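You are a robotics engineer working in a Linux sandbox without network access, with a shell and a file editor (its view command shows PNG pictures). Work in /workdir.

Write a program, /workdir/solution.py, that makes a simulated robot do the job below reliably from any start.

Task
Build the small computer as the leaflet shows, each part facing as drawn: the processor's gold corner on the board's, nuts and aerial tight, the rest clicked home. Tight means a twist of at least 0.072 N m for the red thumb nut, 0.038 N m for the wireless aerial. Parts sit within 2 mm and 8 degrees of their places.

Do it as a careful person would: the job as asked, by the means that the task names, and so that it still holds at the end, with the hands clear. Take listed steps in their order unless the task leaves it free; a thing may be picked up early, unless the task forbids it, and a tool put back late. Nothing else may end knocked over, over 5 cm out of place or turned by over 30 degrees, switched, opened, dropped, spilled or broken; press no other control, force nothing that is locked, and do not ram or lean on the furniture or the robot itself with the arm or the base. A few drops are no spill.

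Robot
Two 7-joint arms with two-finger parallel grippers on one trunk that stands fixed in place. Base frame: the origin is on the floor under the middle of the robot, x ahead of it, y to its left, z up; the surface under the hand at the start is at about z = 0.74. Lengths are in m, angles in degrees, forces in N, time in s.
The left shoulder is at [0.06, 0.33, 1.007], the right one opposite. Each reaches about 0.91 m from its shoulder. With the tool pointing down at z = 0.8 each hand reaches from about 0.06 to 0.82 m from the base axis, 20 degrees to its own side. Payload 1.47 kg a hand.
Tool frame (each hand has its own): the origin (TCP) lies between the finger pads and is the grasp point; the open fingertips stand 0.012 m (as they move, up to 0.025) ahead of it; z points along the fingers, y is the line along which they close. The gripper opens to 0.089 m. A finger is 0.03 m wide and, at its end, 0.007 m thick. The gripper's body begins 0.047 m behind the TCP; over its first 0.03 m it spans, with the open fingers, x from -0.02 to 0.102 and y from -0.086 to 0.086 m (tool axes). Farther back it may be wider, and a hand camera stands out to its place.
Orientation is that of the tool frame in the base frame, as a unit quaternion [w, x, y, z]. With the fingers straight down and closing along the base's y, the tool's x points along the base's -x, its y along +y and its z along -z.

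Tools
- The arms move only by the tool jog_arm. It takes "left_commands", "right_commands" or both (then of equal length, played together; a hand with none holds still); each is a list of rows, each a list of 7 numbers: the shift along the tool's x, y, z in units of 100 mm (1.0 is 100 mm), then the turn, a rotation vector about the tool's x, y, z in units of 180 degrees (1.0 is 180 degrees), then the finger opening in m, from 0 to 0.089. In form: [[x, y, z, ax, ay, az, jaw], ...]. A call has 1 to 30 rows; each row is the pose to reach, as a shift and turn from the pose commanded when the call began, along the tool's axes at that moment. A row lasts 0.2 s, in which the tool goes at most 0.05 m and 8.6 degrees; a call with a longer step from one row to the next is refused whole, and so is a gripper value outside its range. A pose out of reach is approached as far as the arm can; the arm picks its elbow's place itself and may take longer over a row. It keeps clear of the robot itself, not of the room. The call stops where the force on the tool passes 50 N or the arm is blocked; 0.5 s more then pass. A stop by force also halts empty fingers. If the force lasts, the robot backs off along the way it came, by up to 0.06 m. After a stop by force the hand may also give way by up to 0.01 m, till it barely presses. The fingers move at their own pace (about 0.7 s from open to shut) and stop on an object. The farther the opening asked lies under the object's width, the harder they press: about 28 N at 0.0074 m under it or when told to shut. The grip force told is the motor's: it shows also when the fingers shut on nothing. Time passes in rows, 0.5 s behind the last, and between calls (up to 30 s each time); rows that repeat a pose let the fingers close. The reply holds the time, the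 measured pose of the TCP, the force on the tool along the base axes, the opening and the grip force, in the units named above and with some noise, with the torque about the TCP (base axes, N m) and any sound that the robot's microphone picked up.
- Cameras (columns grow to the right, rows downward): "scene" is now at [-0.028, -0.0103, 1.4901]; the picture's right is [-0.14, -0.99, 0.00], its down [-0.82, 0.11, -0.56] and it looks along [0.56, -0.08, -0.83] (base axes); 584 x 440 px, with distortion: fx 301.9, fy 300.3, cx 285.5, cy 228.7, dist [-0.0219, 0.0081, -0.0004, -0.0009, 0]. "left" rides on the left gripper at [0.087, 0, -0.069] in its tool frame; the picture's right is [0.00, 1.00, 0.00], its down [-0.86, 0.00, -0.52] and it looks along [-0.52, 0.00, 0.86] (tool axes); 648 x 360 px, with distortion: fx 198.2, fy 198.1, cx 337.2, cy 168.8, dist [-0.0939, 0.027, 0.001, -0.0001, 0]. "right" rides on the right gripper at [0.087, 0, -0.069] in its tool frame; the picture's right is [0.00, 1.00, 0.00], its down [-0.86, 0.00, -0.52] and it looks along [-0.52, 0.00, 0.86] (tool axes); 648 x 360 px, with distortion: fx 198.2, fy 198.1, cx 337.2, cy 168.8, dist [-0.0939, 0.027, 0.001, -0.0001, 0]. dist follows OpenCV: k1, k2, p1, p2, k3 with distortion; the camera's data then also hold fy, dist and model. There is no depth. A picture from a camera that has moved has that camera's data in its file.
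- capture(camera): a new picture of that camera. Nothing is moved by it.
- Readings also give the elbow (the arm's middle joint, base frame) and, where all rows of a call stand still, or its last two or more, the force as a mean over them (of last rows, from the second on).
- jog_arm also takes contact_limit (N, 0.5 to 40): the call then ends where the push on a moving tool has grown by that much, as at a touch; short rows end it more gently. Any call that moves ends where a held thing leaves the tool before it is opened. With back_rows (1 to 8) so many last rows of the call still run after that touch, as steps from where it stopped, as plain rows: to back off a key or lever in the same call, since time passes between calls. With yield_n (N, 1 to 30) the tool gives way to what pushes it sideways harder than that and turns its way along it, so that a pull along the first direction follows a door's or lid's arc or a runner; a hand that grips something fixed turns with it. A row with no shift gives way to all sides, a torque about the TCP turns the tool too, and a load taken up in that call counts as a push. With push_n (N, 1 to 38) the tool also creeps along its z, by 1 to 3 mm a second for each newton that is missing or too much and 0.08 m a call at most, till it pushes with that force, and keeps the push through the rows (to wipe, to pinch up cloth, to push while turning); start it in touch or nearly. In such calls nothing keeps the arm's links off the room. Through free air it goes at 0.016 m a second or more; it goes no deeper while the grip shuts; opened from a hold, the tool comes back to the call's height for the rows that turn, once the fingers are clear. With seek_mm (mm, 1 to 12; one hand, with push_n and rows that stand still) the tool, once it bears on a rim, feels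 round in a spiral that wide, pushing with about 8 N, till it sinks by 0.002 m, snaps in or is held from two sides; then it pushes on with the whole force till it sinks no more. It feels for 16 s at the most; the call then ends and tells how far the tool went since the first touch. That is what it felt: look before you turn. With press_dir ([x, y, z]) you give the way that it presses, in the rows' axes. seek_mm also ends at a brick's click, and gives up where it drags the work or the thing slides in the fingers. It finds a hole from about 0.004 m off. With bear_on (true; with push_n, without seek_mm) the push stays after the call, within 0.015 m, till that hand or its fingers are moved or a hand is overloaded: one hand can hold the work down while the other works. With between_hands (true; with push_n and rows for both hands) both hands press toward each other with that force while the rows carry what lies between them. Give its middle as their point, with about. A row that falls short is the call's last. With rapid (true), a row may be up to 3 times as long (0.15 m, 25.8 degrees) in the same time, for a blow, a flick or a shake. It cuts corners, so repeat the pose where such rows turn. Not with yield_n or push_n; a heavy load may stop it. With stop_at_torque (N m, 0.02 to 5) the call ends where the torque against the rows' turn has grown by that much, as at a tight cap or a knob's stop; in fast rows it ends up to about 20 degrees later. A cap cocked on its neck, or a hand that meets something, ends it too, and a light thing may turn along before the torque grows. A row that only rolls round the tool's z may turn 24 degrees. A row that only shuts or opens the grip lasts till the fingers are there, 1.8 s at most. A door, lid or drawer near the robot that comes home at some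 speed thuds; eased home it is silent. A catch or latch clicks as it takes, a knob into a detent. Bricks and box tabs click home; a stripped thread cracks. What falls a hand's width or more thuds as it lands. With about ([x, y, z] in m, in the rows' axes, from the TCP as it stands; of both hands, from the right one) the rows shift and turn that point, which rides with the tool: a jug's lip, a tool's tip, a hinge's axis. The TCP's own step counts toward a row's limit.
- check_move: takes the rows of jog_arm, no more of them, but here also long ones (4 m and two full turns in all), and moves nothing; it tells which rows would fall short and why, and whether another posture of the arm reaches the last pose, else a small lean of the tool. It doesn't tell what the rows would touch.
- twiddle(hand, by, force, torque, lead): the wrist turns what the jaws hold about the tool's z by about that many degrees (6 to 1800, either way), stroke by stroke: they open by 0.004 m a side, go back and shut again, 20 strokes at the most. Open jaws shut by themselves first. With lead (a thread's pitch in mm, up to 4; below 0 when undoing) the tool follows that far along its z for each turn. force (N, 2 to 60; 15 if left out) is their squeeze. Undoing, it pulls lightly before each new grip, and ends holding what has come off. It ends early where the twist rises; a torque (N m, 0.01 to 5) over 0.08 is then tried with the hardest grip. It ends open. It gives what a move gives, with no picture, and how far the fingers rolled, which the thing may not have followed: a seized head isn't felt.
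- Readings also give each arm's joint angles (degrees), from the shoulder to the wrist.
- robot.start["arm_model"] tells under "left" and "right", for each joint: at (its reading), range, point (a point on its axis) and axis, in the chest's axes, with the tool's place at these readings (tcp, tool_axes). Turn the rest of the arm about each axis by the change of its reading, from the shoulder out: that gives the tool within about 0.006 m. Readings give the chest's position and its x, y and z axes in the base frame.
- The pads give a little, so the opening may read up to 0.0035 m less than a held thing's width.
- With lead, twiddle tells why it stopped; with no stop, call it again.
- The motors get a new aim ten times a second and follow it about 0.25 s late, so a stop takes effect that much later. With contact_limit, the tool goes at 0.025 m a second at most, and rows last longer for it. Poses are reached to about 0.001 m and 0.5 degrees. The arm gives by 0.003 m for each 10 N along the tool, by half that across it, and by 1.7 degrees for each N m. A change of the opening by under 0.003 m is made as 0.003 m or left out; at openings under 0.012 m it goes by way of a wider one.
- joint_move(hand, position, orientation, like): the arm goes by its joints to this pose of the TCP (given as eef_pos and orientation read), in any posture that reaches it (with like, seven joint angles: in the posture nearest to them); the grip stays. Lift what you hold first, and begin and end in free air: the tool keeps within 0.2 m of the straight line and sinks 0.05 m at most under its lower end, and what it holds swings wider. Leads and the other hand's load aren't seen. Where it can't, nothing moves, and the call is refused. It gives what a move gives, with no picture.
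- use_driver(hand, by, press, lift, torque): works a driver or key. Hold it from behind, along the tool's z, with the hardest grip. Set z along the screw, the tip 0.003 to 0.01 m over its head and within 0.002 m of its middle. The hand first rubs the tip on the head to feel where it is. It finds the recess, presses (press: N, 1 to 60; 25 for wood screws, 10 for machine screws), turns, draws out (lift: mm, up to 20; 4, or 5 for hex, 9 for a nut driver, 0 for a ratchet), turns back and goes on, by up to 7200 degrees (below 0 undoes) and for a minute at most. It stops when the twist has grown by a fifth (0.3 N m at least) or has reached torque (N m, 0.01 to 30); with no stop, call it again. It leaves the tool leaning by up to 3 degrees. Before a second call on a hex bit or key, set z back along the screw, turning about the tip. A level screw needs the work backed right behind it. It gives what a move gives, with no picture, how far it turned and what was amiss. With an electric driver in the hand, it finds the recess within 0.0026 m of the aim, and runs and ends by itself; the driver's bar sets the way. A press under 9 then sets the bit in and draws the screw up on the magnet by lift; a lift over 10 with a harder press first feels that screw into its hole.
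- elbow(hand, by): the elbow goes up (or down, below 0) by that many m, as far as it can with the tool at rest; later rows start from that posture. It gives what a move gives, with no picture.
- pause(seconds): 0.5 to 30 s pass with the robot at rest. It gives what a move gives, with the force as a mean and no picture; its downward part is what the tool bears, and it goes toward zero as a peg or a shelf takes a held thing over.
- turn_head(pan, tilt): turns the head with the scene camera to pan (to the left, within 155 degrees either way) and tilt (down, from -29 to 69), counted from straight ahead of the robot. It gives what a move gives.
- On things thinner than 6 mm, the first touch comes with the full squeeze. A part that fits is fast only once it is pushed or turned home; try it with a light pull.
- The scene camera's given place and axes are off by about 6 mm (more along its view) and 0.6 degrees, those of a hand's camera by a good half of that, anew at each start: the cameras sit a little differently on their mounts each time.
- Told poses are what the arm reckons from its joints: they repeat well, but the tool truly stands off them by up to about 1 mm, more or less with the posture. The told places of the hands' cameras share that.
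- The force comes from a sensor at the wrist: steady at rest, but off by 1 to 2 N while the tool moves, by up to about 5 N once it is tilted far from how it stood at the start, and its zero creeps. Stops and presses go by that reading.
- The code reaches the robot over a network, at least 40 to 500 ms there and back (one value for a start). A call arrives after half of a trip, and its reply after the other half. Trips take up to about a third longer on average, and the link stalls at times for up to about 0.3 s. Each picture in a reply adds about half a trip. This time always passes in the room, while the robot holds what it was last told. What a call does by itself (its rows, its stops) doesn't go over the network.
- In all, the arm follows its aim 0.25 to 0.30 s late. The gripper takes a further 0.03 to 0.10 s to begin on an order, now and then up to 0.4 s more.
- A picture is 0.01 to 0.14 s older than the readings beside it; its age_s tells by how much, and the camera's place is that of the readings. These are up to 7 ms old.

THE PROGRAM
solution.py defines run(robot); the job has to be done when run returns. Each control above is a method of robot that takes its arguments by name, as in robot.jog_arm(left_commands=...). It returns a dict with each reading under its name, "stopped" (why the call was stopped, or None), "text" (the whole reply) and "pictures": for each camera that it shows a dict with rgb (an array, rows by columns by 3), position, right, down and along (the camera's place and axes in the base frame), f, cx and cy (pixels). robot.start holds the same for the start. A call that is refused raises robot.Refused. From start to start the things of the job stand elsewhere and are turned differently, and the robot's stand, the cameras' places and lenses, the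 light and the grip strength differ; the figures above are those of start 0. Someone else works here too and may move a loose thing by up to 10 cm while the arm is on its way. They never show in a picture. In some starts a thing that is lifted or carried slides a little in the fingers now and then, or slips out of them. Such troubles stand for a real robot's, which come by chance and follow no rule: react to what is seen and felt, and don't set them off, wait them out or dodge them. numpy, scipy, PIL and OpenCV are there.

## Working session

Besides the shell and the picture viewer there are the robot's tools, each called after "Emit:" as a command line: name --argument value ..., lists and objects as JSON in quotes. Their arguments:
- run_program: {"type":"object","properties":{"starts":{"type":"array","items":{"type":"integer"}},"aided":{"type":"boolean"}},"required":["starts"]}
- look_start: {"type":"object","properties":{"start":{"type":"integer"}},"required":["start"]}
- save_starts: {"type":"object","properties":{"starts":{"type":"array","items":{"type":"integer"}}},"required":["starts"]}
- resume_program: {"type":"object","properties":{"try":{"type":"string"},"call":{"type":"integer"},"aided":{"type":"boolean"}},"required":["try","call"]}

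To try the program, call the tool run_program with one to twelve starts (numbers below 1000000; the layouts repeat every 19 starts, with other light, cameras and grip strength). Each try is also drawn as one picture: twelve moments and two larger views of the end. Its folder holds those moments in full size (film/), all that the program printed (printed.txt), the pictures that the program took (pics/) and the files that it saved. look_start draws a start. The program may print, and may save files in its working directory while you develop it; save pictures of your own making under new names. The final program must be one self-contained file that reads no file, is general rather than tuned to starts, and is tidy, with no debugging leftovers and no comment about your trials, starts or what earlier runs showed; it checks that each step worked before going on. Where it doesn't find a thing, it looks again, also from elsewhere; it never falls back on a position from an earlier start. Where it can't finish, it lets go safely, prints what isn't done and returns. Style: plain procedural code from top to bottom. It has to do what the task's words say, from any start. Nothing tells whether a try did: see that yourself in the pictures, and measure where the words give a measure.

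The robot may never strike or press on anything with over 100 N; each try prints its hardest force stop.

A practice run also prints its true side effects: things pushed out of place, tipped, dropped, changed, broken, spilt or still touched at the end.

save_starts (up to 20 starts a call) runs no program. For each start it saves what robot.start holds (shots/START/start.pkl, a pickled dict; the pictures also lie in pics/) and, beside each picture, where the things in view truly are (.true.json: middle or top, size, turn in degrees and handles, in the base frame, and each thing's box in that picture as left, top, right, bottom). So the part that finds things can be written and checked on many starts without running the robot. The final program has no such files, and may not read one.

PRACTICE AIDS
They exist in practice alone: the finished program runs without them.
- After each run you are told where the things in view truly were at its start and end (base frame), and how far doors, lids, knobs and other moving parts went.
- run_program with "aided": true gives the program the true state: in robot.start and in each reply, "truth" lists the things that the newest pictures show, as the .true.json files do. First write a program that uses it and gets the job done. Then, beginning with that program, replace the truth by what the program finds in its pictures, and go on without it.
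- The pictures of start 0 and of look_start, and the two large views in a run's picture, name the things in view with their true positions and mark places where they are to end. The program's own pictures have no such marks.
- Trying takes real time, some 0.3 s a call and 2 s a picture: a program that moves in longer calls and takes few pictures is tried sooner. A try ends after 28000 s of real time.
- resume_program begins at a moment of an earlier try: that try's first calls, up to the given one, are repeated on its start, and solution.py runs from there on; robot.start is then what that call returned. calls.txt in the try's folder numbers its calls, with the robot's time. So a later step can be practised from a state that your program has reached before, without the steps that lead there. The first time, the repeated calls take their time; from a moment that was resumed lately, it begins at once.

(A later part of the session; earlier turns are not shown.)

```bash
cd /workdir && cat src/c_fit.py src/d_find.py
```

```text
# ---------------------------------------------------------------- fitting shapes to pictures

# Each material's brightness, redness and blueness, and the spread of each.
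COLOURS = {"table": (4.8, -0.21, 0.12, 0.33, 0.055, 0.045), "black": (3.75, -0.05, 0.01, 0.3, 0.07, 0.08),
           "white": (5.15, -0.03, -0.04, 0.3, 0.05, 0.06), "metal": (4.5, -0.05, -0.02, 0.28, 0.055, 0.06),
           "red": (4.35, 0.7, -0.02, 0.5, 0.3, 0.08), "gold": (4.7, 0.2, -0.45, 0.4, 0.1, 0.15),
           "blue": (4.4, -0.19, 0.45, 0.45, 0.09, 0.15), "green": (3.95, -0.24, -0.16, 0.35, 0.09, 0.06)}
MATERIALS = [*COLOURS, "hole", "any", "edge"]

# For some materials, a mix of red, green and blue that is higher on them than beside them.
CONTRASTS = np.array([{"black": (-1, -1, -1), "red": (1, -0.8, -0.5), "gold": (1, 0, -1), "white": (1, 0, -0.3),
                       "blue": (0, -1, 0.6)}.get(material, (0, 0, 0)) for material in MATERIALS])


def project(lens, points):
    """Pixels of points given in the camera's frame."""
    fx, fy, cx, cy, k1, k2, p1, p2 = lens
    depth = np.maximum(points[..., 2], 1.0)
    x, y = np.clip(points[..., 0] / depth, -5, 5), np.clip(points[..., 1] / depth, -5, 5)
    r2 = x * x + y * y
    scale = 1 + r2 * (k1 + r2 * k2)
    return np.stack([fx * (x * scale + 2 * p1 * x * y + p2 * (r2 + 2 * x * x)) + cx,
                     fy * (y * scale + p1 * (r2 + 2 * y * y) + 2 * p2 * x * y) + cy], -1)


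def pixels_of(view, points):
    return project(view["lens"], apply(inverse(view["pose"]), points))


def sample(image, pixels):
    """The image at an array of pixels with two leading axes; zero outside the picture."""
    return cv2.remap(image, np.clip(pixels, -9, 9999).astype(np.float32), None, cv2.INTER_LINEAR)


def hidden(points, eye, solids, grow):
    """Which points have one of the solids, grown by a margin, between them and the eye."""
    result = np.zeros(len(points), bool)
    rays = unit(points - eye)
    for solid in solids:
        middle = solid["middle"] - eye
        near = np.flatnonzero(middle @ middle - (rays @ middle) ** 2 < (solid["radius"] + 2 * abs(grow)) ** 2)
        start = solid["normals"] @ eye - solid["limits"] - grow
        slope = (points[near] - eye) @ solid["normals"].T + 1e-9
        enter = np.where(slope < 0, -start / slope, 0).max(1, initial=0)
        leave = np.where(slope > 0, -start / slope, 1).min(1, initial=1)
        result[near[enter < leave]] = True
    return result


def in_sight(view, points, others=()):
    """Which points of the base frame the view shows, past its own gripper and other things."""
    pixels = pixels_of(view, points)
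    seen = ((pixels > 4) & (pixels < np.array(view["image"].shape[1::-1]) - 5)).all(1)
    for shape, pose in [(gripper_shape(view["opening"]), view["tool"]), *others]:
        back = inverse(pose)
        seen[seen] = ~hidden(apply(back, points[seen]), apply(back, view["pose"][:3, 3]), shape, 1.2)
    return seen


def first_hits(solids, eye, rays):
    """Where each ray from the eye first meets one of the solids, as a multiple of the ray, and the material there."""
    depth, material = np.full(len(rays), 9999.0), np.full(len(rays), MATERIALS.index("any"))
    units = np.float32(unit(rays))
    for solid in solids:
        middle = solid["middle"] - eye
        near = np.flatnonzero(middle @ middle - (units @ np.float32(middle)) ** 2 < solid["radius"] ** 2 + 9)
        start, slope = solid["normals"] @ eye - solid["limits"], solid["normals"] @ rays[near].T + 1e-9
        reach = -start[:, None] / slope
        enter, leave = np.where(slope < 0, reach, 0).max(0), np.where(slope > 0, reach, 9999).min(0)
        hit = enter < np.minimum(leave, depth[near])
        depth[near[hit]], material[near[hit]] = enter[hit], MATERIALS.index(solid["material"])
    return depth, material


def outline(view, shape, pose, others=()):
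    """Points on the visible outlines of a shape's solids, with their outward directions in the picture."""
    drawn = [solid for solid in shape if solid["outlined"]]
    edges = np.vstack([solid["edges"] for solid in drawn])
    materials = np.concatenate([[MATERIALS.index(solid["material"])] * len(solid["edges"]) for solid in drawn])
    to_camera = inverse(view["pose"]) @ pose
    eye = inverse(to_camera)[:3, 3]
    facing = ((eye - edges[:, :1]) * edges[:, 2:]).sum(2) > 0
    span = view["lens"][0] * length(unit(edges[:, 0] - eye) - unit(edges[:, 1] - eye))
    counts = np.where(facing[:, 0] != facing[:, 1], np.ceil(span / 2 - 0.15), 0).astype(int)
    edge = np.repeat(np.arange(len(edges)), counts)
    along = (np.arange(len(edge)) - (np.cumsum(counts) - counts)[edge] + 0.5) / counts[edge]
    run = edges[edge, 1] - edges[edge, 0]
    points = edges[edge, 0] + along[:, None] * run
    outward = unit(np.cross(run, points - eye))
    beside = points + 0.3 * outward * np.sign((outward * edges[edge, 2:].sum(1)).sum(1))[:, None]
    depth, behind = first_hits(shape, eye, beside - eye)
    keep = ((behind != materials[edge]) | (depth > 9)) & in_sight(view, apply(pose, points), others)
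    keep[keep] = ~hidden(points[keep], eye, shape, -0.1)
    pixels, ahead, outside = (project(view["lens"], apply(to_camera, at[keep])) for at in (points, points + 1e-3 * run, beside))
    normal = unit(ahead - pixels)[:, ::-1] * [1, -1]
    normal *= np.where((normal * (outside - pixels)).sum(1) < 0, -1, 1)[:, None]
    return {"points": points[keep], "pixels": pixels, "normal": normal, "contrast": CONTRASTS[materials[edge[keep]]],
            "weight": span[edge[keep]] / counts[edge[keep]] / 2}


def edge_strength(view, line, pixels, spread):
    """Change of colour across the outline at trial pixels (one row a point), where its sense fits the material."""
    tangent = line["normal"][:, None, ::-1] * [1, -1]
    slopes = [sum(sample(image, pixels + step * tangent) for step in spread) for image in view["slopes"]]
    inward = -(slopes[0] * line["normal"][:, None, :1] + slopes[1] * line["normal"][:, None, 1:]) / len(spread)
    return length(inward), (inward * line["contrast"][:, None]).sum(2) >= 0


def match_edges(view, shape, pose, reach, others=()):
    """The outline, with the offset in pixels from each point to the picture's edge nearby."""
    line = outline(view, shape, pose, others)
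    if not len(line["points"]):
        return dict(line, offset=np.zeros(0), trust=np.zeros(0))
    steps = np.arange(-2 * reach - 0.5, 2 * reach + 0.6, 0.5)
    trials = line["pixels"][:, None] + steps[:, None] * line["normal"][:, None]
    strength, sensible = edge_strength(view, line, trials, (-1.5, 0, 1.5))
    before, here, after = strength[:, :-2], strength[:, 1:-1], strength[:, 2:]
    peak = (here > before) & (here >= after) & sensible[:, 1:-1]
    merit = peak * here * np.exp(-0.5 * (steps[1:-1] / reach) ** 2)
    best = np.arange(len(merit)), merit.argmax(1)
    bend = np.maximum(2 * here[best] - before[best] - after[best], 1e-6)
    line["offset"] = steps[1:-1][best[1]] + np.clip(0.25 * (after[best] - before[best]) / bend, -0.25, 0.25)
    line["trust"] = peak[best] * np.clip((here[best] - view["grain"]) / 6, 0, 1)
    return line


def misses(line, lens, to_camera):
    moved = project(lens, apply(to_camera, line["points"])) - line["pixels"]
    return (moved * line["normal"]).sum(1) - line["offset"]


def least_misses(errors, weight, values, leeway, scale):
    """Robust Gauss-Newton steps; each value is drawn toward zero by its leeway."""
    present = errors(values)
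    slope = np.stack([(errors(values + 0.01 * step) - present) / 0.01 for step in np.eye(len(values))], 1)
    pull, change = 1 / np.square(leeway), np.zeros(len(values))
    for _ in range(6):
        firm = weight / (1 + ((present + slope @ change) / scale) ** 2)
        change = -np.linalg.solve((slope.T * firm) @ slope + np.diag(pull), (slope.T * firm) @ present + pull * values)
    return values + change


def support(lines):
    """The share of the outlines that lies on edges of the pictures."""
    found = sum((line["weight"] * line["trust"] * (abs(line["offset"]) < 0.8)).sum() for line in lines)
    return found / (sum(line["weight"].sum() for line in lines) + 2)


def refine(shape, pose, views, leeway, others=(), reach=2.5):
    """The pose near the given one whose outlines fit the views best, and its support.

    The leeway tells how far it may stray along and about each of its own axes.
    """
    six = np.zeros(6)
    for width in (reach, reach, 0.5 * reach + 0.5, 1.0, 1.0):
        lines = [match_edges(view, shape, pose @ from_six(six), width, others) for view in views]
        starts = [inverse(view["pose"]) @ pose for view in views]

        def errors(values):
            return np.concatenate([misses(line, view["lens"], start @ from_six(values))
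                                   for line, view, start in zip(lines, views, starts)])
        weight = np.concatenate([line["weight"] * line["trust"] for line in lines])
        six = least_misses(errors, weight, six, leeway, 0.4 * width)
    return pose @ from_six(six), support(lines)


def search(shape, poses, views, offsets, others=()):
    """Among the poses, each moved by each of the offsets, the one with most edges under its outlines."""
    best, best_score = poses[0], -1.0
    for pose in poses:
        score, total = np.zeros(len(offsets)), 2.0
        for view in views:
            line = outline(view, shape, pose, others)
            line = {key: value[::1 + len(value) // 250] for key, value in line.items()}
            if len(line["points"]):
                points = apply(pose, line["points"])[:, None] + offsets
                pixels = pixels_of(view, points)
                strength, sensible = edge_strength(view, line, pixels, (0,))
                score += line["weight"] @ (sensible * strength / (strength + 10))
                total += line["weight"].sum()
        if score.max() / total > best_score:
            best, best_score = shift(*offsets[score.argmax()]) @ pose, score.max() / total
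    return best


def lattice(step, *spans):
    """Offsets on a grid that reaches each span either way."""
    return np.array(list(itertools.product(*[step * np.arange(-(span // step), span // step + 1) for span in spans])))


def make_view(shot, camera):
    """A hand camera's picture in balanced colours, with its true pose and that of the tool that carries it."""
    picture = shot["picture"]
    image = np.float32(picture["rgb"] * camera["gains"])
    smooth = cv2.GaussianBlur(image, (0, 0), 0.6)
    slopes = [cv2.Scharr(smooth, -1, 1, 0, scale=1 / 32), cv2.Scharr(smooth, -1, 0, 1, scale=1 / 32)]
    return dict(shot, image=image, slopes=slopes, grain=1.5 * np.median(length(slopes[0][::4, ::4])),
                pose=shot["told"] @ camera["error"], tool=shot["told"] @ inverse(camera["mount"]),
                lens=np.r_[picture["f"], picture["fy"], picture["cx"] - 0.5, picture["cy"] - 0.5, picture["dist"][:4]])


def camera_error(shape, pose, views):
    """How a hand camera sits off its told place, from views of one thing, and that thing's pose.

    Each view may stray a little by itself too, as the arm does.
    """
    leeway = np.r_[4, 4, 5, 0.4, 0.4, 0.4, 9, 9, 0.3, 0.2, 0.2, 3, [0.4, 0.4, 0.4, 0.1, 0.1, 0.1] * len(views)]
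    values = np.zeros(len(leeway))

    def strayed(values):
        return [dict(view, pose=view["tool"] @ from_six(stray) @ inverse(view["tool"]) @ view["told"] @ from_six(values))
                for view, stray in zip(views, values[12:].reshape(-1, 6))]

    def errors(values):
        return np.concatenate([misses(line, view["lens"], inverse(view["pose"]) @ pose @ from_six(values[6:]))
                               for line, view in zip(lines, strayed(values))])
    for reach in (8, 6, 4, 2.5, 1.5, 1, 1):
        lines = [match_edges(view, shape, pose @ from_six(values[6:]), reach) for view in strayed(values)]
        weight = np.concatenate([line["weight"] * line["trust"] for line in lines])
        values = least_misses(errors, weight, values, leeway, 0.4 * reach)
    return from_six(values), pose @ from_six(values[6:]), support(lines)


# ---------------------------------------------------------------- finding things by their colours

TABLE_COLOUR = np.array([88.0, 120.0, 137.0])


def material_shares(rgb):
    """For each material, how well each colour of an array fits it, from 0 to 1."""
    level = rgb.mean(-1)
    tint = np.stack([np.log(level + 10), *[(rgb[..., k] - rgb[..., 1]) / (level + 25) for k in (0, 2)]], -1)
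    odds = np.array([(1 + (((tint - np.float32(colour[:3])) / np.float32(colour[3:])) ** 2).sum(-1) / 6) ** -4
                     for colour in COLOURS.values()])
    return dict(zip(COLOURS, odds / odds.max(0)))


def colour_balance(views):
    """The gains that give the table its usual colour."""
    points = lattice(10, 200, 500, 0) + [480, 0, TABLE]
    colours = [sample(view["image"], pixels_of(view, points)[None])[0][in_sight(view, points)] for view in views]
    return TABLE_COLOUR / np.median(np.vstack(colours), 0)


def likeness(shape, pose, views, others=()):
    """How well the colours in the views fit the shape at this pose, from 0 to 1."""
    corners = corners_of(shape)
    aims = np.random.default_rng(0).uniform(corners.min(0), corners.max(0), (900, 3))
    colours, materials = [], []
    for view in views:
        eye = apply(inverse(pose), view["pose"][:3, 3])
        depth, material = first_hits(shape, eye, aims - eye)
        points = apply(pose, eye + (aims - eye) * np.minimum(depth, 9)[:, None])
        seen = (material < len(COLOURS)) & in_sight(view, points, others)
        colours.append(sample(view["image"], pixels_of(view, points)[None])[0][seen])
        materials.extend(material[seen])
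    if len(materials) < 10:
        return 0.0
    shares = material_shares(np.vstack(colours))
    return np.average([shares[MATERIALS[material]][k] for k, material in enumerate(materials)],
                      weights=np.bincount(materials)[materials] ** -0.5)


def uncovered(view, covers):
    """An image that is 1 where the view looks past its own gripper and the covering things."""
    mask = np.ones(view["image"].shape[:2], np.float32)
    for shape, pose in [(gripper_shape(view["opening"])[2:], view["tool"]), *covers]:
        for solid in shape:
            pixels = pixels_of(view, apply(pose, solid["corners"]))
            if abs(pixels).max() < 1500:
                cv2.fillConvexPoly(mask, cv2.convexHull(np.int32(pixels.round())), 0)
    mask[int(pixels_of(view, apply(view["tool"], [22, 0, -38]))[1]):] = 0
    return cv2.erode(mask, np.ones((3, 3)), borderValue=0)


def new_chart(views, cell, covers=(), middle=(490, 0), span=(350, 660)):
    """A chart from above of the table round a point, made from the views."""
    axes = [middle[k] + cell * np.arange(-(span[k] // cell), span[k] // cell + 1) for k in (0, 1)]
    sources = [(view, uncovered(view, covers), material_shares(view["image"])) for view in views]
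    chart = {"cell": cell, "cells": np.stack(np.meshgrid(*axes, indexing="ij"), -1), "sources": sources, "layers": {}}
    bare = cv2.morphologyEx(np.uint8(chart_layer(chart, TABLE)["table"] > 0.8), cv2.MORPH_OPEN, np.ones((5, 5)))
    chart["on table"] = cv2.fillConvexPoly(bare, cv2.convexHull(cv2.findNonZero(bare)), 1) if bare.any() else bare
    return chart


def chart_layer(chart, height):
    """The material shares of the chart's cells at a height. Steep views count most."""
    if height not in chart["layers"]:
        points = np.dstack([chart["cells"], np.full(chart["cells"].shape[:2], height)])
        sums, total = dict.fromkeys(COLOURS, 0), np.float32(1e-5)
        for view, clear, shares in chart["sources"]:
            pixels, rays = pixels_of(view, points), view["pose"][:3, 3] - points
            weight = sample(clear, pixels) * np.float32(np.maximum(rays[..., 2], 0) / length(rays)) ** 8
            sums = {name: sums[name] + weight * sample(shares[name], pixels) for name in sums}
            total = total + weight
        chart["layers"][height] = {name: sums[name] / total for name in sums}
    return chart["layers"][height]


def template_scores(chart, shape, pose):
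    """How well the shape, seen from above with bare table round it, fits at each cell of the chart."""
    cell = chart["cell"]
    half = int(abs(corners_of(shape, pose)[:, :2]).max() / cell) + 4
    eye = apply(inverse(pose), [0, 0, TABLE + 3000])
    rays = apply(inverse(pose), lattice(cell, half * cell, half * cell, 0) + [0, 0, TABLE]) - eye
    depth, material = (part.reshape(2 * half + 1, -1) for part in first_hits(shape, eye, rays))
    heights = TABLE + 3 * np.round(np.sqrt((1 - np.minimum(depth, 1)) * 1000)) ** 2
    material[depth > 2] = MATERIALS.index("table")
    distance = cv2.distanceTransform(np.uint8(depth > 2), cv2.DIST_L2, 3)
    used = ((distance == 0) | ((distance > 1.2) & (distance < 3.2))) & (material < len(COLOURS))
    logs, weights = [], []
    for k in np.unique(material[used]):
        cells = used & (material == k)
        share = sum(cv2.filter2D(chart_layer(chart, height)[MATERIALS[k]], -1, np.float32(cells & (heights == height)),
                                 borderType=cv2.BORDER_REPLICATE) for height in np.unique(heights[cells]))
        logs.append(np.log(0.05 + 0.95 * share / int(cells.sum())))
        weights.append(int(cells.sum()) ** 0.4)
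    return np.exp(sum(weight * log for weight, log in zip(weights, logs)) / sum(weights)) * chart["on table"]


def spot(chart, shape, poses, count=1):
    """The best places in the chart for the shape in one of the poses, best first, as (pose, score)."""
    scores = np.array([template_scores(chart, shape, pose) for pose in poses])
    best, found = scores.max(0), []
    for _ in range(count):
        row, column = np.unravel_index(best.argmax(), best.shape)
        place = chart["cells"][row, column]
        found.append((shift(*place) @ poses[scores[:, row, column].argmax()], best[row, column]))
        best[length(chart["cells"] - place) < 14] = 0
    return found


def table_in(chart):
    """The table top as a solid, a little smaller than the chart shows it."""
    middle, sides, angle = cv2.minAreaRect(np.float32(chart["cells"][chart["on table"] > 0]))
    corners = cv2.boxPoints((middle, (sides[0] - 10, sides[1] - 10), angle))
    return prism(cv2.convexHull(corners)[:, 0], TABLE - 20, TABLE, "table")


# ---------------------------------------------------------------- finding a part that may lie in any way

QUARTER_TURNS = np.array([turn(*vector) for vector in Rotation.create_group("O").as_rotvec(degrees=True)])
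SIGHT_LINES = unit(np.array([line for line in lattice(1, 2, 2, 2) + [0.05, 0.03, 0.04] if abs(line).max() > 1.5]))


def skin_of(shape, count):
    """Points spread over a shape's surface, their normals, materials and weights. Small patches get extra points."""
    corners = corners_of(shape)
    points = np.random.default_rng(0).uniform(corners.min(0) - 0.5, corners.max(0) + 0.5, (60000, 3))
    gaps = np.array([(solid["normals"] @ points.T - solid["limits"][:, None]).max(0) for solid in shape])
    skin = np.flatnonzero(abs(gaps.min(0) - 0.25) < 0.25)[:3000]
    solids = [shape[k] for k in gaps.argmin(0)[skin]]
    normals = np.array([solid["normals"][(solid["normals"] @ point - solid["limits"]).argmax()]
                        for solid, point in zip(solids, points[skin])])
    points = points[skin] - gaps.min(0)[skin, None] * normals
    materials = np.array([MATERIALS.index(solid["material"]) for solid in solids])
    share = np.bincount(materials)[materials]
    keep = np.argsort(np.arange(len(skin)) * np.sqrt(share))[:count]
    return points[keep], normals[keep], materials[keep], 4 * share[keep] ** 0.35 / (share[keep] ** 0.35).sum()


def samples_of(shape, count):
    """Points on a shape's surface and edges, with the weight of each as seen along each sight line."""
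    points, normals, materials, weights = skin_of(shape, count)
    edges = np.vstack([solid["edges"] for solid in shape if solid["outlined"]])
    ends = np.r_[0, np.cumsum(length(edges[:, 1] - edges[:, 0]) * length(edges[:, 2] - edges[:, 3]) ** 0.5)]
    along, edge = np.modf(np.interp((np.arange(count) + 0.5) / count * ends[-1], ends, np.arange(len(ends))))
    edges = edges[edge.astype(int)]
    sharp = length(edges[:, 2] - edges[:, 3]) ** 0.5
    points = np.vstack([points, edges[:, 0] + along[:, None] * (edges[:, 1] - edges[:, 0])])
    weights = np.r_[weights, 2.8 / sharp / sharp.sum()]
    return {"points": np.float32(points), "materials": np.r_[materials, [MATERIALS.index("edge")] * count],
            "normals": np.float32([np.vstack([normals, edges[:, 2]]), np.vstack([normals, edges[:, 3]])]),
            "weights": np.float32([weights * ~hidden(points, 150 * line, shape, -0.05) for line in SIGHT_LINES])}


def rays_of(view):
    """For each pixel, the step in the base frame that goes one unit deeper into the picture."""
    fx, fy, cx, cy = view["lens"][:4]
    pixels = np.float32(np.indices(view["image"].shape[:2])[::-1].reshape(2, -1).T)
    level = cv2.undistortPoints(pixels[:, None].copy(), np.array([[fx, 0, cx], [0, fy, cy], [0, 0, 1]]), view["lens"][4:])
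    return np.c_[level[:, 0], np.ones(len(level))] @ view["pose"][:3, :3].T


def with_evidence(view, known):
    """The view with the depth of the known solids, and with how much each pixel speaks for each material before them."""
    size, patch = view["image"].shape[:2], np.ones((5, 5))
    depth, expected = (part.reshape(size) for part in first_hits(known, view["pose"][:3, 3], rays_of(view)))
    shares, blurred = (material_shares(cv2.GaussianBlur(view["image"], (0, 0), blur)) for blur in (0.5, 1.5))
    shares.update(metal=np.maximum(blurred["metal"], blurred["white"]), hole=shares["black"],
                  white=np.maximum(shares["white"], 0.8 * shares["metal"]), any=np.ones(size, np.float32))
    usual = np.max([share * cv2.dilate(np.uint8(expected == k), patch) for k, share in enumerate(shares.values())], 0)
    shares = np.maximum(list(shares.values()), 0.5 * shares["black"])
    evidence = shares * (1.05 - usual) - (1 - shares) * (0.3 + 0.7 * usual)
    evidence[-1] *= 0.3
    slope = 100 * np.hypot(*map(length, view["slopes"])) / (cv2.blur(view["image"].mean(2), (3, 3)) + 20)
    slope = slope / (slope + 15)
    ridge = 4 * (slope - cv2.GaussianBlur(slope, (0, 0), 3))
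    busy = (cv2.morphologyEx(np.uint8(expected), cv2.MORPH_GRADIENT, patch) > 0) | (expected == MATERIALS.index("any"))
    ridge *= 1 - 0.8 * busy * cv2.erode(usual, patch)
    return dict(view, evidence=np.float32(np.r_[evidence, [ridge]] * uncovered(view, ())),
                depth=cv2.dilate(np.float32(depth), np.ones((3, 3))) + 2)


def evidence_for(samples, poses, views):
    """How much the views speak for a sampled shape at each of the poses."""
    points, normals, materials, score = samples["points"], samples["normals"], samples["materials"], 0
    for view in views:
        to_camera = np.float32(inverse(view["pose"]) @ poses)
        seen = points @ to_camera[:, :3, :3].transpose(0, 2, 1) + to_camera[:, None, :3, 3]
        eyes = inverse(to_camera)[:, :3, 3]
        facing = (eyes @ normals.transpose(0, 2, 1) - (points * normals).sum(2)[:, None]) / length(eyes)[:, None]
        weight = np.where(materials == MATERIALS.index("edge"), facing[0] * facing[1] < 0, np.maximum(facing[0], 0))
        weight *= samples["weights"][(eyes @ SIGHT_LINES.T).argmax(1)]
        pixels = project(np.float32(view["lens"]), seen)
        free = seen[..., 2] < sample(view["depth"], pixels)
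        pixels[..., 1] += materials * len(view["depth"])
        score += (weight * free * sample(view["evidence"].reshape(-1, view["depth"].shape[1]), pixels)).sum(1)
    return score / len(views)


def random_poses(rng, count, spread, angle):
    poses = np.tile(np.eye(4), (count, 1, 1))
    poses[:, :3, 3] = rng.normal(0, spread, (count, 3))
    poses[:, :3, :3] = Rotation.from_rotvec(rng.normal(0, angle, (count, 3)), degrees=True).as_matrix()
    return poses


def climb(samples, poses, views, counts, rng):
    """Moves the best of the poses by ever smaller random steps to where the views speak more for them."""
    size, scores = length(samples["points"]).mean(), evidence_for(samples, poses, views)
    for count, wander in zip(counts, np.geomspace(1, 0.15, len(counts))):
        steps = np.r_[[np.eye(4)], random_poses(rng, 7, size * wander / 5, 0),
                      random_poses(rng, 8, size * wander / 12, 18 * wander)]
        trials = poses[np.argsort(-scores)[:int(count)], None] @ steps
        scores = evidence_for(samples, trials.reshape(-1, 4, 4), views).reshape(len(trials), -1)
        poses, scores = trials[np.arange(len(trials)), scores.argmax(1)], scores.max(1)
    return poses[np.argsort(-scores)]


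def sunk_share(points, others):
    """The share of the points that lie inside the table or other things."""
    sunk = points[:, 2] < TABLE - 0.5
    for shape, pose in others:
        inside = apply(inverse(pose), points)
        for solid in shape:
            sunk |= (inside @ solid["normals"].T - solid["limits"]).max(1) < 0
    return sunk.mean()


def hunt(shape, views, spots, others, rng):
    """The pose near one of the spots in which a centred shape best accounts for the views' evidence, as (merit, pose)."""
    coarse, fine, votes = samples_of(shape, 100), samples_of(shape, 400), 0
    for view in views:
        seen = apply(inverse(view["pose"]), spots[:len(spots) // 100 * 100]).reshape(-1, 100, 3)
        pixels = project(view["lens"], seen)
        likely = cv2.blur(view["evidence"][np.unique(coarse["materials"])[:-1]].max(0), (3, 3))
        votes += (sample(likely, pixels) * (seen[..., 2] < sample(view["depth"], pixels))).ravel()
    spots = spots[np.argsort(-votes)[:len(spots) // 100]]
    poses = random_poses(rng, 8000, 0, 999)
    poses[::2] = [turn(z=yaw) for yaw in rng.uniform(0, 360, 4000)]
    poses[::4] = poses[::4] @ rng.choice(QUARTER_TURNS, 2000)
    poses[:, :3, 3] = rng.normal(spots[(rng.random(8000) ** 3 * len(spots)).astype(int)], length(coarse["points"]).mean() / 3)
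    poses = climb(coarse, poses, views, np.geomspace(400, 30, 16), rng)
    poses = climb(fine, poses, views, np.geomspace(30, 4, 8), rng)
    poses = climb(fine, np.r_[poses[0] @ QUARTER_TURNS, poses[1:]], views, np.geomspace(27, 6, 14), rng)
    near = [thing for thing in others if clearance(shape[:1], poses[0], [thing]) < 60]

    def judged(pose):
        pose, edges = refine(shape, pose, views, [3, 3, 3, 10, 10, 10], near, 2)
        sunk = sunk_share(apply(pose, 0.8 * fine["points"]), near)
        log("  cand", pose[:3, 3], "t%.0f h%.0f e%.2f c%.2f l%.2f s%.2f" % (tilt(pose), heading(pose), edges, evidence_for(fine, pose[None], views)[0], likeness(shape, pose, views, near), sunk))  # DEV
        return edges + evidence_for(fine, pose[None], views)[0] + likeness(shape, pose, views, near) - 3 * sunk, pose
    best = max(map(judged, poses), key=first)
    return max(best, *[judged(best[1] @ turn(*half)) for half in 180 * np.eye(3)], key=first)
```

```bash
cd /workdir && cat src/e_motion.py src/f_world.py
```

```text
# ---------------------------------------------------------------- moving the arms

DOWN = turn(y=180)
WIDE_OPEN = 89.0
EASY_POSTURE = [-35, -37, 0, 134, 0, 83, -35]
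GIVE = np.array([0.15, 0.15, 0.3])
MOUNT = shift(87, 0, -69) @ turn(y=-31.17) @ turn(z=90)
UPPER_ARM, FOREARM, WRIST_OFFSET, WRIST_BEHIND = 298, 351, 76, 247


def new_hand(robot, name):
    side = 1 if name == "left" else -1
    hand = {"robot": robot, "name": name, "side": side, "shoulder": np.array([60, 330 * side, 1007]), "clicks": 0,
            "opening": WIDE_OPEN, "holds": None, "camera": {"mount": MOUNT, "error": np.eye(4), "gains": np.ones(3)}}
    note_readings(hand, robot.start)
    return hand


def note_readings(hand, reply):
    name = hand["name"]
    hand["pose"] = shift(*(1000 * np.array(reply[name + "_eef_pos"])))
    hand["pose"][:3, :3] = Rotation.from_quat(np.roll(reply[name + "_orientation"], -1)).as_matrix()
    hand["width"], hand["joints"] = 1000 * reply[name + "_width"], reply[name + "_joint angles"]
    hand["force"] = np.array(reply[name + "_force"]) @ hand["pose"][:3, :3]
    hand["torque"] = np.array(reply[name + "_wrist_torque"]) @ hand["pose"][:3, :3]
    hand["aim"] = hand["pose"] @ shift(*(-GIVE * hand["force"]))
    hand["clicks"] += any(sound in str(reply.get("heard")) for sound in ("snap", "click"))
    hand["reply"] = reply  # DEV


def pointing(position, yaw, lean=(0.0, 0.0)):
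    """The tool pointing down, turned about the vertical and then leant about a level axis."""
    return shift(*position) @ turn(*lean) @ turn(z=yaw) @ DOWN


def arm_at(hand, pose):
    """How far the wrist is from the shoulder and how far it's rolled, at a tool pose with the elbow up."""
    back, elbow = apply(pose, [0, 0, -WRIST_BEHIND]) - hand["shoulder"], np.array([0, 0, UPPER_ARM])
    for _ in range(2):
        offset = square_to(elbow - back, pose[:3, 2])
        wrist = back + WRIST_OFFSET * offset
        stretch = length(wrist)
        along = np.clip((stretch ** 2 + UPPER_ARM ** 2 - FOREARM ** 2) / (2 * stretch), -UPPER_ARM, UPPER_ARM)
        elbow = along * wrist / stretch + np.sqrt(UPPER_ARM ** 2 - along ** 2) * square_to([0, 0, 1], wrist / stretch)
    return stretch, np.degrees(np.arctan2(-offset @ pose[:3, 1], -offset @ pose[:3, 0]))


def easiest_yaw(hand, position):
    """The yaw at which the wrist of a hand that points down is in the middle of its range."""
    x, y = position[:2] - hand["shoulder"][:2]
    return np.degrees(np.arctan2(y, x)) + 180 * hand["side"]


def wrist_angles(hand, pose):
    """The yaw, within the wrist's range, and the lean of a tool pose."""
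    lean = unit(np.cross([0, 0, -1], pose[:3, 2])) * (180 - tilt(pose))
    near = easiest_yaw(hand, apply(pose, [0, 0, -WRIST_BEHIND])) + arm_at(hand, pose)[1]
    return np.r_[near + wrap(heading(turn(*-lean) @ pose @ DOWN) - near), lean[:2]]


def line_to(hand, start, goal, step):
    """Poses for one row each along a straight line, slower at both ends."""
    begin, end = (np.r_[pose[:3, 3], wrist_angles(hand, pose)] for pose in (start, goal))
    way = end - begin
    count = int(np.ceil(max(length(way[:3]) / step, length(way[3:]) / 7.5, 0.1)))
    shares = [1.0] if count < 2 else np.r_[np.arange(0.5, count), count] / count
    line = [pointing(at[:3], at[3], at[4:]) for at in begin + np.outer(shares, way)]
    return [at for before, pose in zip([start, *line], line) for at in halved_if_long(before, pose)]


def halved_if_long(start, goal):
    way = to_six(inverse(start) @ goal)
    return [start @ from_six(way / 2), goal] if length(way[3:]) > 8 else [goal]


def rows_for(hand, path):
    """Tool poses as the argument of a call; rows count from the pose that the arm last aimed at."""
    steps = [to_six(inverse(hand["aim"]) @ pose) / np.repeat([100, 180], 3) for pose in path]
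    return {hand["name"] + "_commands": [[*step.tolist(), hand["opening"] / 1000] for step in steps]}


def reaches(hand, *goals):
    """Whether the arm, going through the goals from where it is, can reach the last."""
    path = []
    for start, goal in zip((hand["aim"], *goals), goals):
        line = line_to(hand, start, goal, 45)
        path += line[::-1 - len(line) * len(goals) // 28][::-1]
    try:
        reply = hand["robot"].check_move(**rows_for(hand, path))
    except hand["robot"].Refused:
        return False
    log("check", reply["text"]) if "every row" not in reply["text"] else 0  # DEV
    return f" {len(path)} (" not in reply.get(hand["name"] + " hand would fall short", "")


def play(hand, path, **options):
    """Runs tool poses as rows. Gives the reason why they were stopped, if any."""
    for row in range(0, len(path), 22):
        part, before = path[row:row + 22], hand["pose"]
        reply = hand["robot"].jog_arm(**rows_for(hand, part), **options)
        note_readings(hand, reply)
        log_move(hand, part[-1], options, reply)  # DEV
        miss = to_six(inverse(hand["aim"]) @ part[-1])
        faith = 0.7 if length(to_six(inverse(before) @ hand["pose"])) > 2 else 1
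        hand["aim"] = hand["aim"] @ from_six(faith * miss * (abs(miss) < np.repeat([1.5, 0.8], 3)))
        if reply["stopped"] or (length(miss) > 4 and not options):
            return reply["stopped"] or "fell short"
    return ""


def move(hand, *goals, step=45.0, rest=0, **options):
    """Moves through the goals in straight lines and stays for a number of rows. Tells whether nothing stopped it."""
    path = []
    for start, goal in zip((hand["aim"], *goals), goals):
        path += line_to(hand, start, goal, step)
    stopped = play(hand, path + path[-1:] * rest, **options)
    if "left the tool" in stopped:
        set_opening(hand, hand["opening"])
        if not hand["holds"] or is_gripping(hand):
            return move(hand, *goals, step=step, rest=rest, **options)
    return not stopped


def set_opening(hand, opening):
    hand["opening"] = float(np.clip(opening, 0, WIDE_OPEN))
    play(hand, [hand["aim"]] * 2)


def is_gripping(hand):
    return hand["width"] > hand["opening"] + 0.9


def push(hand, force):
    """Pushes along the tool for a second."""
    play(hand, [hand["aim"] @ shift(*(GIVE * hand["force"])[:2])] * 5, push_n=force)


def relax(hand):
    """Gives way till the tool hardly presses on anything."""
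    for _ in range(3):
        if length(hand["force"]) > 4:
            move(hand, hand["pose"], step=5, rest=1)


def take_view(hand):
    picture = hand["robot"].capture(camera=hand["name"])["pictures"][hand["name"]]
    log_view(hand, picture)  # DEV
    told = shift(*(1000 * np.array(picture["position"])))
    told[:3, :3] = Rotation.from_matrix(np.c_[picture["right"], picture["down"], picture["along"]]).as_matrix()
    return make_view({"picture": picture, "told": told, "reading": hand["pose"], "opening": hand["width"]},
                     hand["camera"])


# ---------------------------------------------------------------- going about among the things on the table

CAMERA_AND_WRIST = [box(20, 110, -17, 17, -130, -56), box(-60, 60, -60, 60, -310, -160)]


def kind_of(name):
    return name.rstrip(" 1234")


def shape_of(name):
    return SHAPES[kind_of(name)]


def things_but(job, *names):
    """The shapes and poses of all known things but the named ones."""
    return [(shape_of(name), pose) for name, pose in job["poses"].items() if name not in names]


def things_round(job, name, pose, distance=130):
    """The other things that lie near a part at a pose."""
    return [thing for thing in things_but(job, name) if clearance(shape_of(name)[:1], pose, [thing]) < distance]


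def forget(job, name):
    job["last seen"][name] = middle_of(shape_of(name), job["poses"].pop(name))
    job["rides on"].pop(name, None)


def other_hand(job, hand):
    return job["hands"][hand is job["hands"][0]]


def hand_shape(hand, opening):
    """The gripper with its camera and what it holds, in the tool's frame."""
    if hand["holds"]:
        return gripper_shape(hand["width"]) + CAMERA_AND_WRIST + placed(shape_of(hand["holds"]), hand["load"])
    return gripper_shape(opening) + gripper_shape(hand["width"]) + CAMERA_AND_WRIST


def still_holds(job, hand):
    """Notes where the hand's load is, or where it was lost."""
    name = hand["holds"]
    if name:
        job["poses"][name] = hand["pose"] @ hand["load"]
        if not is_gripping(hand):
            log("LOST", name)  # DEV
            hand["holds"] = None
            forget(job, name)
    return hand["holds"] is not None


def crossing(job, hand, goal, opening):
    """The poses over the hand and over the goal between which it can cross, as low as the things on the way allow."""
    shape, others = hand_shape(hand, opening), things_but(job, hand["holds"], other_hand(job, hand)["holds"])
    way = [hand["aim"], *line_to(hand, hand["aim"], goal, 25)]
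    height = TABLE + 50 + max(pose[2, 3] - bottom_of(shape, pose) for pose in way)
    room = min(18, clearance(shape, way[0], others) - 2, clearance(shape, way[-1], others) - 2)
    for pose in way:
        while height < TABLE + 400 and clearance(shape, at_height(pose, height), others) < max(room, 8):
            height += 15
    return [at_height(pose, max(height, pose[2, 3])) for pose in (way[0], goal)]


def travel(job, hand, goal, opening=WIDE_OPEN):
    """Goes up, across and down to the goal; an empty hand opens on the way. Tells whether it got there."""
    start, end = crossing(job, hand, goal, opening)
    arrived = start[2, 3] < hand["aim"][2, 3] + 1 or move(hand, start)
    if not hand["holds"]:
        hand["opening"] = min(opening, WIDE_OPEN)
    arrived = arrived and move(hand, end, step=25 if hand["holds"] else 45, rest=1)
    if length((hand["pose"] - end)[:2, 3]) < 30 and end[2, 3] > goal[2, 3] and (is_gripping(hand) or not hand["holds"]):
        arrived = move(hand, goal, step=15, rest=1, contact_limit=8)
    still_holds(job, hand)
    return arrived


def twisted(hand):
    """Whether the upper arm or the forearm has rolled far from its easy posture."""
    return abs(hand["joints"][2]) > 40 or abs(hand["joints"][4]) > 220 - tilt(hand["pose"])


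def park(job, hand):
    """Takes the hand out of the way and untwists its arm."""
    goal = pointing([300, 500 * hand["side"], TABLE + 320], 180 * hand["side"])
    if length((hand["pose"] - goal)[:3, 3]) > 20:
        travel(job, hand, goal)
    if twisted(hand) and hand["pose"][2, 3] > TABLE + 280:
        orientation = np.roll(Rotation.from_matrix(goal[:3, :3]).as_quat(), 1)
        with contextlib.suppress(hand["robot"].Refused):
            note_readings(hand, hand["robot"].joint_move(hand=hand["name"], position=(goal[:3, 3] / 1000).tolist(),
                                                         orientation=orientation.tolist(), like=EASY_POSTURE))
        log("untwisted", hand["joints"])  # DEV


def make_ready(job, hand):
    park(job, other_hand(job, hand))
    if twisted(hand) and not hand["holds"]:
        park(job, hand)


def survey(job, hand, offset):
    """Views that look nearly straight down on the hand's half of the table."""
    make_ready(job, hand)
    views = []
    for x, y in [(330, 360), (560, 360), (560, 100), (330, 100)]:
        place = [x + offset, hand["side"] * (y + 2 * offset), TABLE + 310]
        travel(job, hand, pointing(place, 90 * hand["side"]) @ turn(y=20))
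        views.append(take_view(hand))
    return views


def views_round(job, place, height):
    """Views of a place from four sides, with the nearer tool at a height over the table, or higher where it's tight."""
    hand = job["hands"][int(place[1] < 0)]
    make_ready(job, hand)
    out = (place - hand["shoulder"])[:2]
    point = np.r_[hand["shoulder"][:2] + unit(out) * np.clip(length(out), 240, 640), TABLE + height]
    shape, others, views = hand_shape(hand, WIDE_OPEN), things_but(job), []
    yaws = easiest_yaw(hand, point) + np.array([-135, -45, 45, 135])
    for yaw in yaws[::-1] if wrist_angles(hand, hand["pose"])[0] > yaws.mean() else yaws:
        tool = pointing(point, yaw)
        while clearance(shape, tool, others) < 30:
            tool = shift(z=10) @ tool
        travel(job, hand, tool)
        views.append(take_view(hand))
    return views


# ---------------------------------------------------------------- keeping track of the things

LOOSE = ["processor", "graphics card", "fan", "heat sink", *[f"{kind} {n}" for kind in ("nut", "spacer") for n in "1234"]]
PARTS = [*LOOSE, *IN_HOLDER, "board"]

# The merits from which a part counts as surely found, and as probably found.
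SURE, PROBABLE = 2.2, 1.1


def resting_poses(kind):
    rests, step, span = RESTS[kind]
    return [shift(z=TABLE) @ turn(z=yaw) @ rest for rest in rests for yaw in range(0, span, step)]


def fit_loose(job, name, views, span):
    """Fits a thing that lies within a span of its noted pose to the views. Tells whether it is there."""
    kind, pose = kind_of(name), job["poses"][name]
    others, middle = things_round(job, name, pose), shift(*middle_of(SHAPES[kind], pose))
    shape = placed(SHAPES[kind], inverse(middle) @ pose)
    spins = kind in ROUND and not 10 < tilt(pose) < 170
    turns = [0] if spins or span < 3 else range(-6, 7, 3)
    propped = kind == "graphics card" or (kind in ("heat sink", "fan") and clearance(SHAPES[kind], pose, others) < 1)
    rise, lean = (3, 4) if propped and name not in job["last seen"] else (0.4, 0.1)
    found = search(shape, [middle @ turn(z=yaw) for yaw in turns], views, lattice(1, span, span, 0), others)
    found, edges = refine(shape, found, views, [3, 3, rise, lean, lean, 0.01 if spins else 4], others, 1.5)
    colours = likeness(shape, found, views, others)
    log("fit", name, to_six(inverse(middle) @ found), "edges %.2f colours %.2f" % (edges, colours))  # DEV
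    if edges + colours > 0.9:
        job["poses"][name] = found @ inverse(middle) @ pose
    return edges + colours > 0.9


def nearest_views(views, pose, count):
    return sorted(views, key=lambda view: length((view["pose"] - pose)[:2, 3]))[:count]


def find_fixtures(job, views):
    """Notes the table, the leaflet, the board on its stand and the holder with its parts."""
    chart = new_chart(views, 6)
    job["table"] = table_in(chart)
    for name in ("leaflet", "board", "holder"):
        pose, score = spot(chart, LOOKS.get(name, SHAPES[name]), resting_poses(name))[0]
        if name not in job["poses"] and score > 0.5:
            job["poses"][name] = pose
            if name != "leaflet":
                fit_loose(job, name, nearest_views(views, pose, 4), 7)
            riders = {"leaflet": {}, "board": {"stand": np.eye(4)}, "holder": IN_HOLDER}[name]
            job["poses"].update({rider: job["poses"][name] @ place for rider, place in riders.items()})
            job["rides on"].update(dict.fromkeys(riders if name == "holder" else (), name))


def find_loose(job, views):
    """Notes those of the loose parts that aren't known and that the views show in their usual rest."""
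    for kind, names in itertools.groupby([name for name in LOOSE if name not in job["poses"]], kind_of):
        candidates = spot(new_chart(views, 3, things_but(job, "holder")), SHAPES[kind], resting_poses(kind), 8)
        log("spot", kind, [(pose[:2, 3].round().tolist(), round(float(score), 2)) for pose, score in candidates])  # DEV
        for name in names:
            while name not in job["poses"] and candidates and candidates[0][1] > 0.45:
                job["poses"][name] = pose = candidates.pop(0)[0]
                if not fit_loose(job, name, nearest_views(views, pose, 3), 5):
                    del job["poses"][name]
    if "processor" in job["poses"]:
        job["poses"].setdefault("pedestal", job["poses"]["processor"])


def calibrate(job, hand):
    """Learns how the hand's camera truly sits, from views all round the frame."""
    park(job, other_hand(job, hand))
    middle, views = job["poses"]["frame"][:3, 3], []
    for yaw, lean, height in [(-120, 0, 120), (-60, 25, 150), (0, 0, 100), (60, 25, 150), (120, 0, 75)]:
        yaw = easiest_yaw(hand, middle) + yaw * hand["side"]
        travel(job, hand, pointing(middle + [0, 0, height], yaw) @ turn(y=lean))
        views.append(take_view(hand))
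    mount = MOUNT @ from_six(np.median([to_six(inverse(view["reading"] @ MOUNT) @ view["told"]) for view in views], 0))
    error, pose, edges = camera_error(SHAPES["frame"], job["poses"]["frame"], views)
    log("calibrated", hand["name"], to_six(error), to_six(pose), edges, mount[:3, 3])  # DEV
    if edges > 0.7:
        hand["camera"].update(error=error, mount=mount)
        job["poses"]["frame"] = pose
    return edges > 0.7


def take_stock(job, offset):
    """Looks over the table, calibrates both hand cameras and notes where things are. Tells whether that worked."""
    surveys = [survey(job, hand, offset) for hand in job["hands"]]

    def best_views():
        return [make_view(view, hand["camera"]) for hand, views in zip(job["hands"], surveys) for view in views]
    for hand, views in zip(job["hands"], surveys):
        hand["camera"]["gains"] = hand["camera"]["gains"] * colour_balance(views)
    frame, score = spot(new_chart(best_views(), 6), SHAPES["frame"], resting_poses("frame"))[0]
    log("frame", to_six(frame), score)  # DEV
    job["poses"], job["rides on"] = {"frame": frame}, {}
    if score < 0.4 or not all(calibrate(job, hand) for hand in job["hands"][::-1]):
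        return False
    find_fixtures(job, best_views())
    find_loose(job, best_views())
    return "board" in job["poses"] and "holder" in job["poses"]


def group_of(job, base):
    """The frame or the holder with the parts that ride on it."""
    return [base, *[name for name, under in job["rides on"].items() if under == base]]


def shape_of_group(job, names):
    back = inverse(job["poses"][names[0]])
    return [solid for name in names for solid in placed(shape_of(name), back @ job["poses"][name])]


def carry_group(job, base, motion):
    for name in group_of(job, base):
        job["poses"][name] = motion @ job["poses"][name]


def fit_group(job, base, views):
    """Fits the frame or the holder, with what rides on it, to the views. Tells whether it is there."""
    names, pose = group_of(job, base), job["poses"][base]
    fitted = [name for name in names if base == "holder" or name in ("frame", "board")]
    shape = shape_of_group(job, fitted)
    others = [thing for thing in things_but(job, *fitted) if clearance(shape[:1], pose, [thing]) < 150]
    level = shift(*pose[:2, 3], TABLE) @ turn(z=heading(pose)) @ RESTS[base][0][0]
    found = search(shape, [level @ turn(z=yaw) for yaw in range(-4, 5, 2)], views, lattice(1, 10, 10, 0), others)
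    found, edges = refine(shape, found, views, [3, 3, 0.6, 0.2, 0.2, 2], others, 1.5)
    log("group", base, to_six(inverse(level) @ found), "edges %.2f" % edges)  # DEV
    if edges > 0.5:
        carry_group(job, base, found @ inverse(pose))
    return edges > 0.5


def find_group_again(job, base):
    """Looks for the frame or the holder round its noted place. Tells whether it was found."""
    pose = job["poses"][base]
    views = views_round(job, pose[:3, 3], 200)
    if fit_group(job, base, views):
        return True
    chart = new_chart(views, 6, middle=pose[:2, 3], span=(300, 300))
    motion = spot(chart, shape_of_group(job, group_of(job, base)), resting_poses(base))[0][0] @ inverse(pose)
    carry_group(job, base, motion)
    if fit_group(job, base, views):
        return True
    carry_group(job, base, inverse(motion))
    return False


def sightings(job, name, views, place, spans):
    """Where the views may show a part within each span round a place, as (merit, pose), best first."""
    rng, others, centring = job["chance"], things_but(job), shift(*-middle_of(shape_of(name)))
    known = [job["table"], *[dict(solid, material="any") if thing == "leaflet" else solid
                             for thing, pose in job["poses"].items() for solid in placed(shape_of(thing), pose)]]
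    views, found = [with_evidence(view, known) for view in views], []
    for span in spans:
        spots = rng.uniform([-span, -span, 0], [span, span, 1], (100000 + span ** 2, 3))
        spots = np.c_[spots[:, :2] + place[:2], TABLE + 110 * spots[:, 2] ** 1.5]
        for _, pose in found if span > 100 else ():
            spots = spots[length(spots - middle_of(shape_of(name), pose)) > 40]
        merit, pose = hunt(placed(shape_of(name), centring), views, spots, others, rng)
        log("sighted", name, span, "%.2f" % merit, pose[:3, 3], "tilt %.0f" % tilt(pose))  # DEV
        found.append((merit, pose @ centring))
        if merit > SURE:
            break
    return sorted(found, key=first, reverse=True)


def look_closely(job, name, place):
    """The best sighting of a part near a place, from views that keep clear of it however it stands."""
    height = 45 + (50 if name == "board" else np.ptp(corners_of(shape_of(name)), axis=0).max())
    for _ in range(2):
        merit, pose = sightings(job, name, views_round(job, place, height), place, (25, 50, 100))[0]
        if merit < PROBABLE or length((middle_of(shape_of(name), pose) - place)[:2]) < 30:
            break
        place = middle_of(shape_of(name), pose)
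    return merit, pose


def places_to_look(job, name):
    """Where a part may be: where it was last seen, then what wide views show round there, then anywhere."""
    if name in job["last seen"]:
        place = job["last seen"][name]
        yield place
        for merit, pose in sightings(job, name, views_round(job, place, 200), place, (130, 250, 250)):
            if merit > PROBABLE:
                yield middle_of(shape_of(name), pose)
    views = [view for hand in job["hands"] for view in survey(job, hand, job["chance"].uniform(-20, 30))]
    for merit, pose in sightings(job, name, views, job["table"]["middle"], (650, 650, 650)):
        if merit > PROBABLE:
            yield middle_of(shape_of(name), pose)


def settled(name, pose):
    """A sighted pose, with a spacer's ends swapped if need be, set level on the table where it nearly is."""
    shape = shape_of(name)
    middle = shift(*middle_of(shape))
    if kind_of(name) == "spacer" and tilt(pose) > 90:
        pose = pose @ middle @ turn(x=180) @ inverse(middle)
    if tilt(pose) < 3 and bottom_of(shape, pose) < TABLE + 1.5:
        pose = shift(*middle_of(shape, pose)) @ turn(z=heading(pose)) @ inverse(middle)
    gap = bottom_of(shape, pose) - TABLE
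    return shift(z=-gap) @ pose if gap < 1.5 else pose


def look_again(job, name):
    """Looks for a part whose place isn't known. Tells whether it was found."""
    found = [(PROBABLE, None)]
    for place in places_to_look(job, name):
        found.append(look_closely(job, name, place))
        if found[-1][0] > SURE:
            break
    _, pose = max(found, key=first)
    if pose is not None:
        job["poses"][name], job["last seen"][name] = settled(name, pose), middle_of(shape_of(name), pose)
    return pose is not None
```

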